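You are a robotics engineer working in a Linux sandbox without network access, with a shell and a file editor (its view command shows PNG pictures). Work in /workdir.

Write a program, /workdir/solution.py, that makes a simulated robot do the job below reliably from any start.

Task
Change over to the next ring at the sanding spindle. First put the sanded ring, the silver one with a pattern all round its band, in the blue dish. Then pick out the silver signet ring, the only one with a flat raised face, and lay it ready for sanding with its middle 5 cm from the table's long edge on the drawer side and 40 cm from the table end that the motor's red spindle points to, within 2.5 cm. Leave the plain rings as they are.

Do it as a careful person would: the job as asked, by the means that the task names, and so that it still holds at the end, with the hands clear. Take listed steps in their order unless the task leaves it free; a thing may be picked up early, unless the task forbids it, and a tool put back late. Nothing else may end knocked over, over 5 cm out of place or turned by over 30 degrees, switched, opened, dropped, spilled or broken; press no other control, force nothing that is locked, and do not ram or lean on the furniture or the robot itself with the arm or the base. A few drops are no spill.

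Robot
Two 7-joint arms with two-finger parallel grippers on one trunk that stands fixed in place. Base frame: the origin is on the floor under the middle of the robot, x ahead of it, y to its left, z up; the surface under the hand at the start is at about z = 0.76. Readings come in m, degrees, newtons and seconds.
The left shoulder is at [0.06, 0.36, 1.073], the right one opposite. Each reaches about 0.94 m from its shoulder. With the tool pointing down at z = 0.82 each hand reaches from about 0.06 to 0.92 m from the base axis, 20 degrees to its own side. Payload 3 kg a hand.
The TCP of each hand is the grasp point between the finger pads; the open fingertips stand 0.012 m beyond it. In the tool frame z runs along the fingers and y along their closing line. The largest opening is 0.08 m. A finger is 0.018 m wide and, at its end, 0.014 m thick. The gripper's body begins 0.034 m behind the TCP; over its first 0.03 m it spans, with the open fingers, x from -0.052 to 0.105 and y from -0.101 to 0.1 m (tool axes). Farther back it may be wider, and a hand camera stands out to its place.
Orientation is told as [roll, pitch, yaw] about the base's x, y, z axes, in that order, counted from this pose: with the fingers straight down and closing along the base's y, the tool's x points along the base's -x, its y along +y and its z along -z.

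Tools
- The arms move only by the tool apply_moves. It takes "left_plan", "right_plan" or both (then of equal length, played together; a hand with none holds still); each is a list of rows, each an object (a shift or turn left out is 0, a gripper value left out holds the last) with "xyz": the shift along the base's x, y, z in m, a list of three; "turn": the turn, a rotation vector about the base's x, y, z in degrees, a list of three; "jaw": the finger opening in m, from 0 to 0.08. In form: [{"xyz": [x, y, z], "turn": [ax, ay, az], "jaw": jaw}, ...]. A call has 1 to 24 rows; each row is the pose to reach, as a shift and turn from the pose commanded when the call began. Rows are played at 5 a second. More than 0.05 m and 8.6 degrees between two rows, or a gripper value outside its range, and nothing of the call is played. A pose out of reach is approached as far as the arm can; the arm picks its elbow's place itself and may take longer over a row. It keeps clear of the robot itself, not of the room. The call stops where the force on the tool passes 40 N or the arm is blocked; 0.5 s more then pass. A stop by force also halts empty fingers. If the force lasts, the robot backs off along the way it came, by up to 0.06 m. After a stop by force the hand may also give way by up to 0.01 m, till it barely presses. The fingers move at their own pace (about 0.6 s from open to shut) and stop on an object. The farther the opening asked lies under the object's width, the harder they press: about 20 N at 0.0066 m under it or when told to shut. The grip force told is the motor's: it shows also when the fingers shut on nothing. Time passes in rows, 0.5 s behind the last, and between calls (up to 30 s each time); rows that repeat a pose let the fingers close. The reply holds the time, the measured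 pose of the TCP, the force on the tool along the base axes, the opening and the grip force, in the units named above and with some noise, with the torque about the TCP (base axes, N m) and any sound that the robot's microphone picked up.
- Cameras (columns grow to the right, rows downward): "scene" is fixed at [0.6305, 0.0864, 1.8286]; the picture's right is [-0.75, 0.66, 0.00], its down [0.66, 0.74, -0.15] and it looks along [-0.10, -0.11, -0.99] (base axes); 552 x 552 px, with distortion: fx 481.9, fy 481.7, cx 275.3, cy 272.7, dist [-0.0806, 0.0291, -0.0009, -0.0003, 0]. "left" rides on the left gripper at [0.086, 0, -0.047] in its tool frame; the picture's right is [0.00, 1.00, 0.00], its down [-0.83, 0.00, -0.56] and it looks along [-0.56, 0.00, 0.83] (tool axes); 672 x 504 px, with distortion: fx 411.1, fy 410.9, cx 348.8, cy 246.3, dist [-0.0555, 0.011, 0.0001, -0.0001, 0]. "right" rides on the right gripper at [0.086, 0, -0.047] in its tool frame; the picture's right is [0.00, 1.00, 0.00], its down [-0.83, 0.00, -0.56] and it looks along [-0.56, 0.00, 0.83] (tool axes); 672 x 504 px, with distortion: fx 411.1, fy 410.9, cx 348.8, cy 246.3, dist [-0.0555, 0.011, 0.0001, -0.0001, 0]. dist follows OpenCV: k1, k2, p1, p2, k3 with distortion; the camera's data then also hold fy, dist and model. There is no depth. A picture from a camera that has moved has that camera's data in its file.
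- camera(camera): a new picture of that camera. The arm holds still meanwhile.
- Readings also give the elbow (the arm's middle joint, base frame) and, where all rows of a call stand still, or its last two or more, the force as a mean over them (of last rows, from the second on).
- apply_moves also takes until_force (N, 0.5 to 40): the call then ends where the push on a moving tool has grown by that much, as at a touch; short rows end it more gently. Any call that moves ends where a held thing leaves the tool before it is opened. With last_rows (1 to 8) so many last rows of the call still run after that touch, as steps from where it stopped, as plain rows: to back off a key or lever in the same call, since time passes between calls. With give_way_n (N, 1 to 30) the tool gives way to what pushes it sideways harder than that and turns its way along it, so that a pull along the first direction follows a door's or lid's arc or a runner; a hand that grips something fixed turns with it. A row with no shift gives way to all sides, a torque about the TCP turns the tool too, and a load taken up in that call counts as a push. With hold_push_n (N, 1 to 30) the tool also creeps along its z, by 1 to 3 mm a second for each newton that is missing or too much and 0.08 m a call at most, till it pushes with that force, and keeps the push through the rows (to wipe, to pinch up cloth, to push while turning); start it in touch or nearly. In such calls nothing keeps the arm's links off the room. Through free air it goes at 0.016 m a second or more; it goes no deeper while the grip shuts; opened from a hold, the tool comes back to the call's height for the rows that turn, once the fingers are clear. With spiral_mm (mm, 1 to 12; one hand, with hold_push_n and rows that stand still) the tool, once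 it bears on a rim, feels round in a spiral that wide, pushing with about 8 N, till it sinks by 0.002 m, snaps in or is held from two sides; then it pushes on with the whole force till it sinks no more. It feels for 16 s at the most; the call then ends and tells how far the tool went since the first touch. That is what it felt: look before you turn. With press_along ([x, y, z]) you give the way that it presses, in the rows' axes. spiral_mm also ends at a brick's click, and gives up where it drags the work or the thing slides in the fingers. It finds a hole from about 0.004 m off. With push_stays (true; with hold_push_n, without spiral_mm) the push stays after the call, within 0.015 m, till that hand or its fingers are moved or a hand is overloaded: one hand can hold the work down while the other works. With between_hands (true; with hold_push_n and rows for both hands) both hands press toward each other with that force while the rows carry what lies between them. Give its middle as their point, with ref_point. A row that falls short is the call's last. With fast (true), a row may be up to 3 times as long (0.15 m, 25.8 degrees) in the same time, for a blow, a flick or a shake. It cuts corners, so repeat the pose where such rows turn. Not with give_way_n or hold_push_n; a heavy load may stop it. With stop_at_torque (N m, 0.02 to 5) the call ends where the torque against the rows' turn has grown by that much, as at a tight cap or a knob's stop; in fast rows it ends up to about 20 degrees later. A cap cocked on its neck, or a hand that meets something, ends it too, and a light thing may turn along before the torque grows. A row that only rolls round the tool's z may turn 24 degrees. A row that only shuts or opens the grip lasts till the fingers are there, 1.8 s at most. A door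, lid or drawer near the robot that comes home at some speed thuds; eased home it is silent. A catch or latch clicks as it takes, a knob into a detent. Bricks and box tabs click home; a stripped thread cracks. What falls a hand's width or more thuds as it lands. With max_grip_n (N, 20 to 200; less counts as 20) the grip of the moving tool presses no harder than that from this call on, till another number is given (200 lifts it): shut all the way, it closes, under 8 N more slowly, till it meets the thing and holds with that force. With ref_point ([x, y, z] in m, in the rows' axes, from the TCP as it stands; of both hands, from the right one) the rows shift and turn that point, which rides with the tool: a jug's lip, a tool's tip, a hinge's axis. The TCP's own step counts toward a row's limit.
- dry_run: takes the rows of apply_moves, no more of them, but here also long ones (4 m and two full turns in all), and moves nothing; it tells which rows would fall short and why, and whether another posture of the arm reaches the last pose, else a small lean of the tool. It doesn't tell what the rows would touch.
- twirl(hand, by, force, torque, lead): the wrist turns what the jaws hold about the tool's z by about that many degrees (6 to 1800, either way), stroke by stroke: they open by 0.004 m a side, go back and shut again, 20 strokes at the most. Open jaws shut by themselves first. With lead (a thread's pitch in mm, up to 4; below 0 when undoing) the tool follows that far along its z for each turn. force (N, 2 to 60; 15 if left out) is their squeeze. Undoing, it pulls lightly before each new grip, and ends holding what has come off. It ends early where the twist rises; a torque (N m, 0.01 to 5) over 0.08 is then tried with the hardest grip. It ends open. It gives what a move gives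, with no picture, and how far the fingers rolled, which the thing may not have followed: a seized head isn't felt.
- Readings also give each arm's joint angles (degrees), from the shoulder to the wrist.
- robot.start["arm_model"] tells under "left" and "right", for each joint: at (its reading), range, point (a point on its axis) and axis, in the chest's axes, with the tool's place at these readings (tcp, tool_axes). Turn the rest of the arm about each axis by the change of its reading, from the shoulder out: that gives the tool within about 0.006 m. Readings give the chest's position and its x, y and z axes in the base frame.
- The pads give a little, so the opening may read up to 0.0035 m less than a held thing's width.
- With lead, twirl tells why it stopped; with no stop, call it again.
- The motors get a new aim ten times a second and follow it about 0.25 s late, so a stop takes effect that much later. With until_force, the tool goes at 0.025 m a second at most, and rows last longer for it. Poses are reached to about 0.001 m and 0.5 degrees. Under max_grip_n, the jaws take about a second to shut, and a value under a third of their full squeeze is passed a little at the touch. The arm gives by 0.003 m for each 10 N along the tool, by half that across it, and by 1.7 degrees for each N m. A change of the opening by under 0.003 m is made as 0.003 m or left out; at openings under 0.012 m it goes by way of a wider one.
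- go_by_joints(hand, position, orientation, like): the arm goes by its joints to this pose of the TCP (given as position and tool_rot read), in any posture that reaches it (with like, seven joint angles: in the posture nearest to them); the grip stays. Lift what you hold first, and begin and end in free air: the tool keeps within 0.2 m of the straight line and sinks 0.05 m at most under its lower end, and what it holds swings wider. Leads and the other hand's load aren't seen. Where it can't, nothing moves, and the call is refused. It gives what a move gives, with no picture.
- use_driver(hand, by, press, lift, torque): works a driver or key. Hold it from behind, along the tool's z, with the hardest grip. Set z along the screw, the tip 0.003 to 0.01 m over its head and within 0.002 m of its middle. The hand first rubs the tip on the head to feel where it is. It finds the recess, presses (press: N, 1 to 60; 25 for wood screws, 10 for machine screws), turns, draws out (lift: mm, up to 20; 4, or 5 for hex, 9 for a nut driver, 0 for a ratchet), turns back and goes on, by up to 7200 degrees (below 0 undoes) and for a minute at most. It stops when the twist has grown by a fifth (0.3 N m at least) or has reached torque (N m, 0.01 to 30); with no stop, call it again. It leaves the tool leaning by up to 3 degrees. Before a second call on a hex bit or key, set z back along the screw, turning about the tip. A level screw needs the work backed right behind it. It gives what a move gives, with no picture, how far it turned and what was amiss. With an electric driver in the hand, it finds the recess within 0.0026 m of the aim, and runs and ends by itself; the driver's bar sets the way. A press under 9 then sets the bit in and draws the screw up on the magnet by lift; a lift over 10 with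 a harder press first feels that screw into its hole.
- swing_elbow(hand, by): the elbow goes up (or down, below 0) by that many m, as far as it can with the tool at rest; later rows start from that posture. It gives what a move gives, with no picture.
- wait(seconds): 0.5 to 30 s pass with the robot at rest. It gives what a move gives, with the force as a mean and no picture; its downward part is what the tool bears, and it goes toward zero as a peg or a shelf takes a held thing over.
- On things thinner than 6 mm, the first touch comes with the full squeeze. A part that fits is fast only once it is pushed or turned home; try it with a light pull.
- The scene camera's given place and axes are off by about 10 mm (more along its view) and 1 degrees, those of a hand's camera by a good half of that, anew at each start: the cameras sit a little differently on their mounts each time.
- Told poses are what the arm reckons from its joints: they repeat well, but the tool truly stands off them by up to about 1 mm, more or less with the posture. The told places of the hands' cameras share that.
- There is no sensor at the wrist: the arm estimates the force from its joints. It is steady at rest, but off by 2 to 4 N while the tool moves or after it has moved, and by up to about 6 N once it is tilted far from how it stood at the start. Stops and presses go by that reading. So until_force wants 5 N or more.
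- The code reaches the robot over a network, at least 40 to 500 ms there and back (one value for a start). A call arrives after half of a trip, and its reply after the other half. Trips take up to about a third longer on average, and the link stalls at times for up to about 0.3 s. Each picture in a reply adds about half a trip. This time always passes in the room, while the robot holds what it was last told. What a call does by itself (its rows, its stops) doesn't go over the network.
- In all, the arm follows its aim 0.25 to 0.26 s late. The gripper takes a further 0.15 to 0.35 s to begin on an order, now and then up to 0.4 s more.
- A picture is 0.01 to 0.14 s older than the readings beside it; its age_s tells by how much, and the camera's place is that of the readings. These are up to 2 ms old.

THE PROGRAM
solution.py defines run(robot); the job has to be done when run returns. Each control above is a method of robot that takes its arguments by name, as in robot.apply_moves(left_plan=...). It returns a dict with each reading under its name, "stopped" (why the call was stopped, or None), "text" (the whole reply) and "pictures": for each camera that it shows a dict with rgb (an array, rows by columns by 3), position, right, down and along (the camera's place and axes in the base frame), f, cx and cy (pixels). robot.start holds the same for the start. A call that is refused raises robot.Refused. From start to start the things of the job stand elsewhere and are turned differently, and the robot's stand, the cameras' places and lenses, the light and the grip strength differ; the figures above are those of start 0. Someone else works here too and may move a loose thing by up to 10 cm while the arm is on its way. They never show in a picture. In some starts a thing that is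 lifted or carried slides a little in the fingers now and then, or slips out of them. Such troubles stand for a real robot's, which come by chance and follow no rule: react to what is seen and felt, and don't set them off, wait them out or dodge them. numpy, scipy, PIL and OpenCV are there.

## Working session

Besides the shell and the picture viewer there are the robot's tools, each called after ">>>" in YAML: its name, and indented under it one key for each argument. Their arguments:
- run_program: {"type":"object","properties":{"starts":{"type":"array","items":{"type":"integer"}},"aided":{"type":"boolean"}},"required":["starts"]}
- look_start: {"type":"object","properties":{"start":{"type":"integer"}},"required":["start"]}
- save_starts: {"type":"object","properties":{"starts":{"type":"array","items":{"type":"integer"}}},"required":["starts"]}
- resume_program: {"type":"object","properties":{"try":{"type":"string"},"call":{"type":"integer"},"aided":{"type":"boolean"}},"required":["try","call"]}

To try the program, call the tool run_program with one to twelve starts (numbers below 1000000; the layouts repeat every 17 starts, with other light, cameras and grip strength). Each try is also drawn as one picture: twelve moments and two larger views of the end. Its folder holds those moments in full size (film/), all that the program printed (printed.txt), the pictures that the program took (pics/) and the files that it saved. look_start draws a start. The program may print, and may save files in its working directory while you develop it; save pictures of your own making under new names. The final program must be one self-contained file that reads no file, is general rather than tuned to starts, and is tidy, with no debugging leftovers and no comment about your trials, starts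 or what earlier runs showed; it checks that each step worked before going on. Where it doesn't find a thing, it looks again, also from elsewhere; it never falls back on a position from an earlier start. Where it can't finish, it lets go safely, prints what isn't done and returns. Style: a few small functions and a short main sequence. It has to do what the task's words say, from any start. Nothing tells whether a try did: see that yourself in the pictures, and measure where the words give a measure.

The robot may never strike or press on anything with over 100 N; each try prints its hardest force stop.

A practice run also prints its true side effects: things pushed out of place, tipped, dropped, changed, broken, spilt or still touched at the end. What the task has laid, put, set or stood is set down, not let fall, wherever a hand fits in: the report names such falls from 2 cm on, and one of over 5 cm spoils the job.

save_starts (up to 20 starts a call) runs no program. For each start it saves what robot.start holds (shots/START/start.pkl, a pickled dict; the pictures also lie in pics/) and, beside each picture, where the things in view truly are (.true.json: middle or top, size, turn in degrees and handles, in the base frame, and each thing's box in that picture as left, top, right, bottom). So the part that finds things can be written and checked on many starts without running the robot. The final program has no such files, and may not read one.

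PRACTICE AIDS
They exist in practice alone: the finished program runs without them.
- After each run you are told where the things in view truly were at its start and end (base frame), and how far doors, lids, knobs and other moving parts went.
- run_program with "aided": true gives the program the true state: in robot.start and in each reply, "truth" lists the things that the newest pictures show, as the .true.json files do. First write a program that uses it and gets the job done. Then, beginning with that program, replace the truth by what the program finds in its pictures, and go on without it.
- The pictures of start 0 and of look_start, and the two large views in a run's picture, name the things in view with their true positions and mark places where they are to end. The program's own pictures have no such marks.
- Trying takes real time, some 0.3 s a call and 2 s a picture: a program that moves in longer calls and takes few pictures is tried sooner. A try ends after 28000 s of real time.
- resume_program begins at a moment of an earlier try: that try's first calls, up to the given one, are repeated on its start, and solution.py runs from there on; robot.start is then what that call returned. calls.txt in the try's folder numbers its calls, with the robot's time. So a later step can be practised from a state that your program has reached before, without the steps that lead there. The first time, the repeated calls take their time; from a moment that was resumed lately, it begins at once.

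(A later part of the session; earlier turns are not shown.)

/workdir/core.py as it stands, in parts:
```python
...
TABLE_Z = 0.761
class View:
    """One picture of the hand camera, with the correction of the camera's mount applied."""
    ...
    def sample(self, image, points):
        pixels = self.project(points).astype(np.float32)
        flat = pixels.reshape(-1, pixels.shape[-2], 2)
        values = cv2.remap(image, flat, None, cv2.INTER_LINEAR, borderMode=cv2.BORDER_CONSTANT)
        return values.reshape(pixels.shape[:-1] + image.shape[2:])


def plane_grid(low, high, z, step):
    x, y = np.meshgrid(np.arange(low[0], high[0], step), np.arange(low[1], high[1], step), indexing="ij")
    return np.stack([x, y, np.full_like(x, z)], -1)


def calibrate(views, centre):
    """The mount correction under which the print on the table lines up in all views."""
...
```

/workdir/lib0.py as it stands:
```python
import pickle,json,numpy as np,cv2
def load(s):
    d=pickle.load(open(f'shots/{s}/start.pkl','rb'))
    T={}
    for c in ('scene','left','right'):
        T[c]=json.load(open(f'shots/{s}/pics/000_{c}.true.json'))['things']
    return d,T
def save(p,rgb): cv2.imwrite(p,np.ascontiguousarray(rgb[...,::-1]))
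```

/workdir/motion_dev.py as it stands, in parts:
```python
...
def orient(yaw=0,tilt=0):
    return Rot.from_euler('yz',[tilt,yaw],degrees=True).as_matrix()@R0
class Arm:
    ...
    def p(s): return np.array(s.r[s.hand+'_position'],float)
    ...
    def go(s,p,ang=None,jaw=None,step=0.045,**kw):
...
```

View /workdir/viz/a.png

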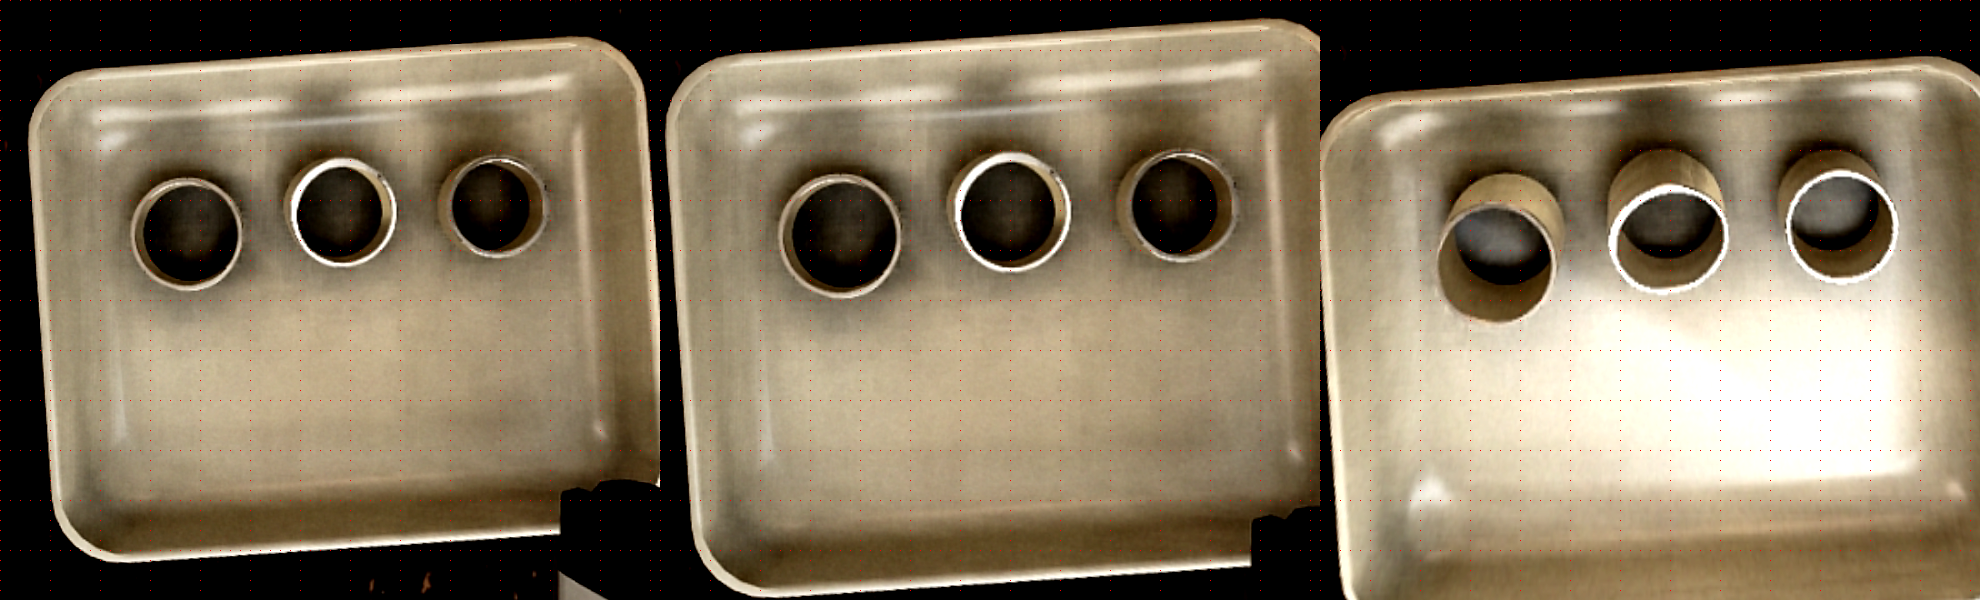

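```bash
cd /workdir; cat motion_dev.py > solution.py; cat >> solution.py <<'E'
def run(robot):
    T={t['name']:t for t in robot.start['truth']}
    L=Arm(robot,'left');A=Arm(robot,'right')
    L.go([0.40,0.58,1.15])
    shots=[]
    def shot(tag):
        r=robot.camera(camera='right'); shots.append((tag,r['pictures']['right'],dict(truth=r['truth'],p=A.p,R=A.R))); return r['truth']
    ring=np.array(T['large patterned polished silver ring']['centre']); sig=np.array(T['mid-size cast silver signet ring']['centre'])
    o=np.array(T['newspaper before the tray']['top'])
    def look(tag,target,dist,yaw,tilt):
        R=orient(yaw,tilt)
        along=R@np.array([-0.562,0,0.827]); c=np.array(target)-dist*along
        A.go(c-R@np.array([0.086,0,-0.047]),(yaw,tilt)); shot(tag)
    def scan(tag,c,h,yaw,tilt,b):
        R=orient(yaw,tilt); f=np.array([np.cos(np.radians(yaw)),np.sin(np.radians(yaw)),0]); s=np.array([-f[1],f[0],0])
        cam=np.r_[c[:2],0.76+h]-f*h*np.tan(np.radians(24-tilt))
        for k,off in enumerate((0*f,-f*b,s*b)):
            A.go(cam+off-R@np.array([0.086,0,-0.047]),(yaw,tilt)); shot(tag+str(k))
    look('o2',[0.50,0.08,0.76],0.38,0,25)
    c=o+[0.1,-0.01,0]
    look('s0',c,0.23,0,0)
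    look('s1',c,0.23,65,15)
    look('s2',c,0.23,130,0)
    scan('h',ring,0.27,45,10,0.04)
    scan('p',ring,0.18,45,10,0.025)
    scan('q',sig,0.16,45,10,0.025)
    def probe(p,yaw,jaw,z0,z1):
        A.go([p[0],p[1],0.83],(yaw,0),jaw=jaw); A.go([p[0],p[1],z0]);A.go([p[0],p[1],z0])
        f0=np.array(A.r['right_ft_force'])
        for z in np.arange(z0-0.0015,z1,-0.0015):
            A.go([p[0],p[1],z]); f=np.array(A.r['right_ft_force'])-f0
            print('  z %.4f'%z,A.p,f.round(1),A.r['right_grip_width'])
            if f[2]>8: break
        tr=shot('probe'); print([(t['name'][:12],t['centre'],t['yaw'],t['tilt']) for t in tr if 'casting' in t['name'] or ' ring' in t['name'] and abs(t['centre'][0]-sig[0])<0.03])
        A.go([p[0],p[1],0.83])
    probe(sig+[-0.075,0,0],90,0.028,0.777,0.763)
    probe(sig+[0.0005,0,0],94,0.028,0.790,0.770)
    pickle.dump(shots,open('shots.pkl','wb'))
E
```

```text
(no output)
```

>>> run_program:
  starts: [3]
  aided: true

```text
start 3: the program ran to its end; ended at 58 s after 54 calls; force stops 0; side effects: none; picture: runs/006_start3/film.png
truly, at the start (base frame, m): large patterned polished silver ring middle [0.449, 0.163, 0.767], turned -71.0 degrees; dish for sanded rings middle [0.744, -0.238, 0.769], turned -5.0 degrees; mid-size cast silver signet ring middle [0.697, -0.051, 0.769], turned -140.0 degrees; newspaper before the tray top [0.39, 0.15, 0.762], turned -90.0 degrees; sanding spindle middle [0.461, 0.318, 0.845], turned to 0.0 degrees (shut 0.0, open 360.0); kitchen scale middle [0.49, -0.21, 0.769], turned -94.0 degrees; brown wire scrap middle [0.543, 0.159, 0.762], turned -90.0 degrees; small narrow plain cast silver ring middle [0.503, 0.146, 0.765], turned -90.0 degrees; kitchen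 scale tare button middle [0.4, -0.259, 0.779], slid to -0.0 (shut 0.0, open 0.002); upper newspaper sheet middle [0.54, 0.218, 0.761], its own corners [[0.343, 0.385, 0.761], [0.352, 0.041, 0.765], [0.737, 0.05, 0.764], [0.728, 0.395, 0.766]], 100% lying open; dust tray middle [0.529, 0.279, 0.783], turned -87.0 degrees; red polishing mop middle [0.635, 0.144, 0.769], turned -90.0 degrees; lower newspaper sheet middle [0.542, 0.24, 0.76], its own corners [[0.345, 0.391, 0.76], [0.37, 0.062, 0.76], [0.738, 0.089, 0.761], [0.714, 0.418, 0.761]], 100% lying open; mid-size wide plain polished silver ring middle [0.455, 0.109, 0.772], turned -167.0 degrees; mid-size wide plain cast silver ring middle [0.482, 0.087, 0.765], turned -90.0 degrees; mid-size wide plain polished silver ring middle [0.456, 0.097, 0.766], turned 147.0 degrees
truly, at the end (base frame, m): large patterned polished silver ring middle [0.449, 0.163, 0.767], turned -71.0 degrees; dish for sanded rings middle [0.744, -0.238, 0.769], turned -5.0 degrees; mid-size cast silver signet ring middle [0.694, -0.05, 0.769], turned -140.0 degrees; newspaper before the tray top [0.39, 0.15, 0.762], turned -90.0 degrees; casting dish middle [0.71, -0.05, 0.769], turned -86.0 degrees; large wide plain cast silver ring middle [0.697, -0.083, 0.769], turned -73.0 degrees; small narrow plain cast silver ring middle [0.692, -0.018, 0.768], turned 153.0 degrees; red polishing mop middle [0.635, 0.144, 0.769], turned -90.0 degrees; paint brush middle [0.465, -0.045, 0.768], turned 6.0 degrees; mid-size wide plain cast silver ring middle [0.482, 0.087, 0.765], turned -90.0 degrees; kitchen scale middle [0.49, -0.21, 0.769], turned -94.0 degrees; brown wire scrap middle [0.543, 0.159, 0.762], turned -90.0 degrees; small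 narrow plain cast silver ring middle [0.503, 0.146, 0.765], turned -90.0 degrees; mid-size wide plain polished silver ring middle [0.456, 0.097, 0.766], turned 147.0 degrees; mid-size wide plain polished silver ring middle [0.455, 0.109, 0.772], turned -167.0 degrees; upper newspaper sheet middle [0.54, 0.218, 0.761], its own corners [[0.343, 0.385, 0.761], [0.352, 0.041, 0.765], [0.737, 0.05, 0.764], [0.728, 0.395, 0.766]], 100% lying open
truly, parts that move: sanding spindle turns from 0 (shut) to 360 (open) degrees: 0 at the start, 0 to 0 on the way, 0 at the end; kitchen scale tare button slides from 0 (shut) to 2 (open) mm: -0 at the start, -0 to -0 on the way, -0 at the end
  z 0.7755 [ 0.6219 -0.051   0.7758] [-0.4  0.3  1.1] 0.0283
  z 0.7740 [ 0.622  -0.0508  0.774 ] [-0.3 -0.1  0.1] 0.0283
  z 0.7725 [ 0.6221 -0.0511  0.7725] [ 0.3 -0.3  2.1] 0.0283
  z 0.7710 [ 0.6221 -0.0511  0.7725] [-0.2 -0.5  3.5] 0.0282
SHORT [ 0.622  -0.051   0.7695] [90.  0.] [ 0.6222 -0.0513  0.7725] [0.0, 0.0, 89.7] None [5.5, 45.6, 24.3, 103.3, -28.9, 37.4, -43.0]
  z 0.7695 [ 0.6222 -0.0513  0.7725] [ 1.1 -2.5 11. ] 0.0283
[('mid-size cas', [0.697, -0.051, 0.769], -140.0, 6), ('small narrow', [0.696, -0.018, 0.768], 153.0, 0), ('large wide p', [0.702, -0.083, 0.769], -73.0, 0), ('casting dish', [0.715, -0.05, 0.769], -86.0, 0)]
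SHORT [ 0.622 -0.051  0.83 ] [90.  0.] [ 0.6213 -0.0508  0.8248] [-0.1, -0.1, 90.2] None [3.3, 39.4, 27.2, 105.4, -26.0, 41.3, -45.1]
  z 0.7885 [ 0.6975 -0.0507  0.7885] [0.7 0.6 0.3] 0.0283
  z 0.7870 [ 0.6975 -0.0513  0.7866] [1.5 0.  0.2] 0.0283
  z 0.7855 [ 0.6975 -0.0514  0.7859] [0.7 0.  0.7] 0.0283
  z 0.7840 [ 0.6974 -0.0505  0.7846] [ 0.8  0.  -0.5] 0.0283
  z 0.7825 [ 0.6979 -0.0512  0.7825] [1.7 0.6 0.3] 0.0283
  z 0.7810 [ 0.6974 -0.0505  0.781 ] [ 2.1 -0.7  1.2] 0.0282
  z 0.7795 [ 0.6978 -0.0515  0.7793] [ 2.1 -0.2  0.7] 0.0283
  z 0.7780 [ 0.6975 -0.0507  0.7786] [3.6 0.  1.2] 0.0283
  z 0.7765 [ 0.6967 -0.0514  0.7763] [ 1.7 -1.4  0.4] 0.0283
  z 0.7750 [ 0.6979 -0.0509  0.7764] [-0.7 -2.   4.4] 0.0283
SHORT [ 0.6975 -0.051   0.7735] [94.  0.] [ 0.6982 -0.0507  0.7763] [0.0, 0.0, 94.3] None [6.3, 54.9, 24.2, 84.4, -27.4, 46.7, -53.9]
  z 0.7735 [ 0.6982 -0.0507  0.7763] [-1.6 -2.3  8. ] 0.0286
SHORT [ 0.6975 -0.051   0.772 ] [94.  0.] [ 0.6987 -0.0507  0.7762] [0.0, -0.1, 93.9] None [6.4, 55.0, 24.2, 84.2, -27.3, 46.7, -53.6]
  z 0.7720 [ 0.6987 -0.0507  0.7762] [-1.7 -3.4 16.5] 0.0286
[('mid-size cas', [0.696, -0.05, 0.769], -140.0, 6), ('casting dish', [0.713, -0.049, 0.769], -86.0, 0), ('large wide p', [0.7, -0.082, 0.769], -73.0, 0), ('small narrow', [0.694, -0.017, 0.768], 153.0, 0)]
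SHORT [ 0.6975 -0.051   0.83  ] [94.  0.] [ 0.6954 -0.0519  0.8209] [0.0, 0.0, 93.8] None [5.1, 49.5, 25.7, 87.1, -25.7, 49.3, -53.9]
```

```bash
cd /workdir; cat > stereo.py <<'E'
from core import *
def relief(views, centre, reach, top, step):
    """Points of all that stands up from the table, by a plane sweep over three nearby views."""
    first = views[0]
    base = plane_grid(centre[:2] - reach, centre[:2] + reach, TABLE_Z, step).astype(np.float32)
    depth = first.place[2] - TABLE_Z
    shrink = 1 / np.arange(0.98, depth / (depth - top), 0.007)
    smooth = lambda image: cv2.GaussianBlur(image, (0, 0), 2.0)
    def detail(view, points):
        image = view.sample(view.soft, points)
        image = image - smooth(image)
        return image, smooth(image ** 2), view.sample(view.clear, points)
    a, aa, seen = detail(first, base)
    scores = []
    for k in shrink:
        points = first.place + (base - first.place) * k
        both = [detail(view, points) for view in views[1:]]
        scores.append(np.mean([2 * smooth(a * b) / (aa + bb + 2e-4) * clear for b, bb, clear in both], 0) * seen)
    scores = np.array(scores)
    best, layer = scores.max(0), scores.argmax(0)
    rival = np.where(np.abs(np.arange(len(shrink))[:, None, None] - layer) > 3, scores, -1).max(0)
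    points = first.place + (base - first.place) * shrink[layer][..., None]
    sure = (best > 0.7) & (best - rival > 0.1)
    raised = sure & (points[..., 2] > TABLE_Z + 0.005)
    _, labels, stats, _ = cv2.connectedComponentsWithStats(raised.astype(np.uint8))
    raised &= stats[labels, cv2.CC_STAT_AREA] > 25
    return points[raised], (points, sure, raised)
E
cat > t_st.py <<'E'
from stereo import *
from lib0 import *
import time
S={t:(p,r) for t,p,r in pickle.load(open('runs/006_start3/shots.pkl','rb'))}
m=calibrate([View(S[k][0]) for k in ('o2','s0','s1','s2')],np.array([0.49,0.14,0.76]))
rows=[]
for tag,c,reach,top,step in (('h',[0.449,0.163],0.17,0.12,0.0008),('p',[0.449,0.163],0.08,0.05,0.0005),('q',[0.697,-0.051],0.08,0.05,0.0005)):
    V=[View(S[tag+str(k)][0],m) for k in range(3)]
    for v in V:
        v.soft=cv2.GaussianBlur(np.log(v.grey+20),(0,0),0.7); v.clear=np.ones_like(v.grey); v.clear[380:]=0
    t=time.time(); c=np.array(c)
    P,(pts,sure,raised)=relief(V,c,reach,top,step); print(time.time()-t,len(P))
    g=plane_grid(c-reach,c+reach,TABLE_Z,step); im=V[0].sample(V[0].rgb,g)
    col=cv2.applyColorMap(np.clip((pts[...,2]-0.756)/top*255,0,255).astype(np.uint8),cv2.COLORMAP_TURBO)[...,::-1]*sure[...,None]
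    pl=np.zeros_like(im); ij=((P[:,:2]-c+reach)/step).astype(int).clip(0,im.shape[0]-1); pl[ij[:,0],ij[:,1]]=col[raised]
    rows.append(np.hstack([cv2.resize(x.astype(np.uint8),(450,450),interpolation=cv2.INTER_NEAREST) for x in (im,col,pl)]))
save('viz/a.png',np.vstack(rows))
E
python3 t_st.py
```

```text
1 0 185; 2 0 244; 2 1 406; 3 0 142; 3 1 251; 3 2 530; 
 [-5.   3.5 -2.  -1.4  5.1  6.6  0.8] 0.17
7.449652433395386 5805
1.7200498580932617 4765
2.051943778991699 12117
```

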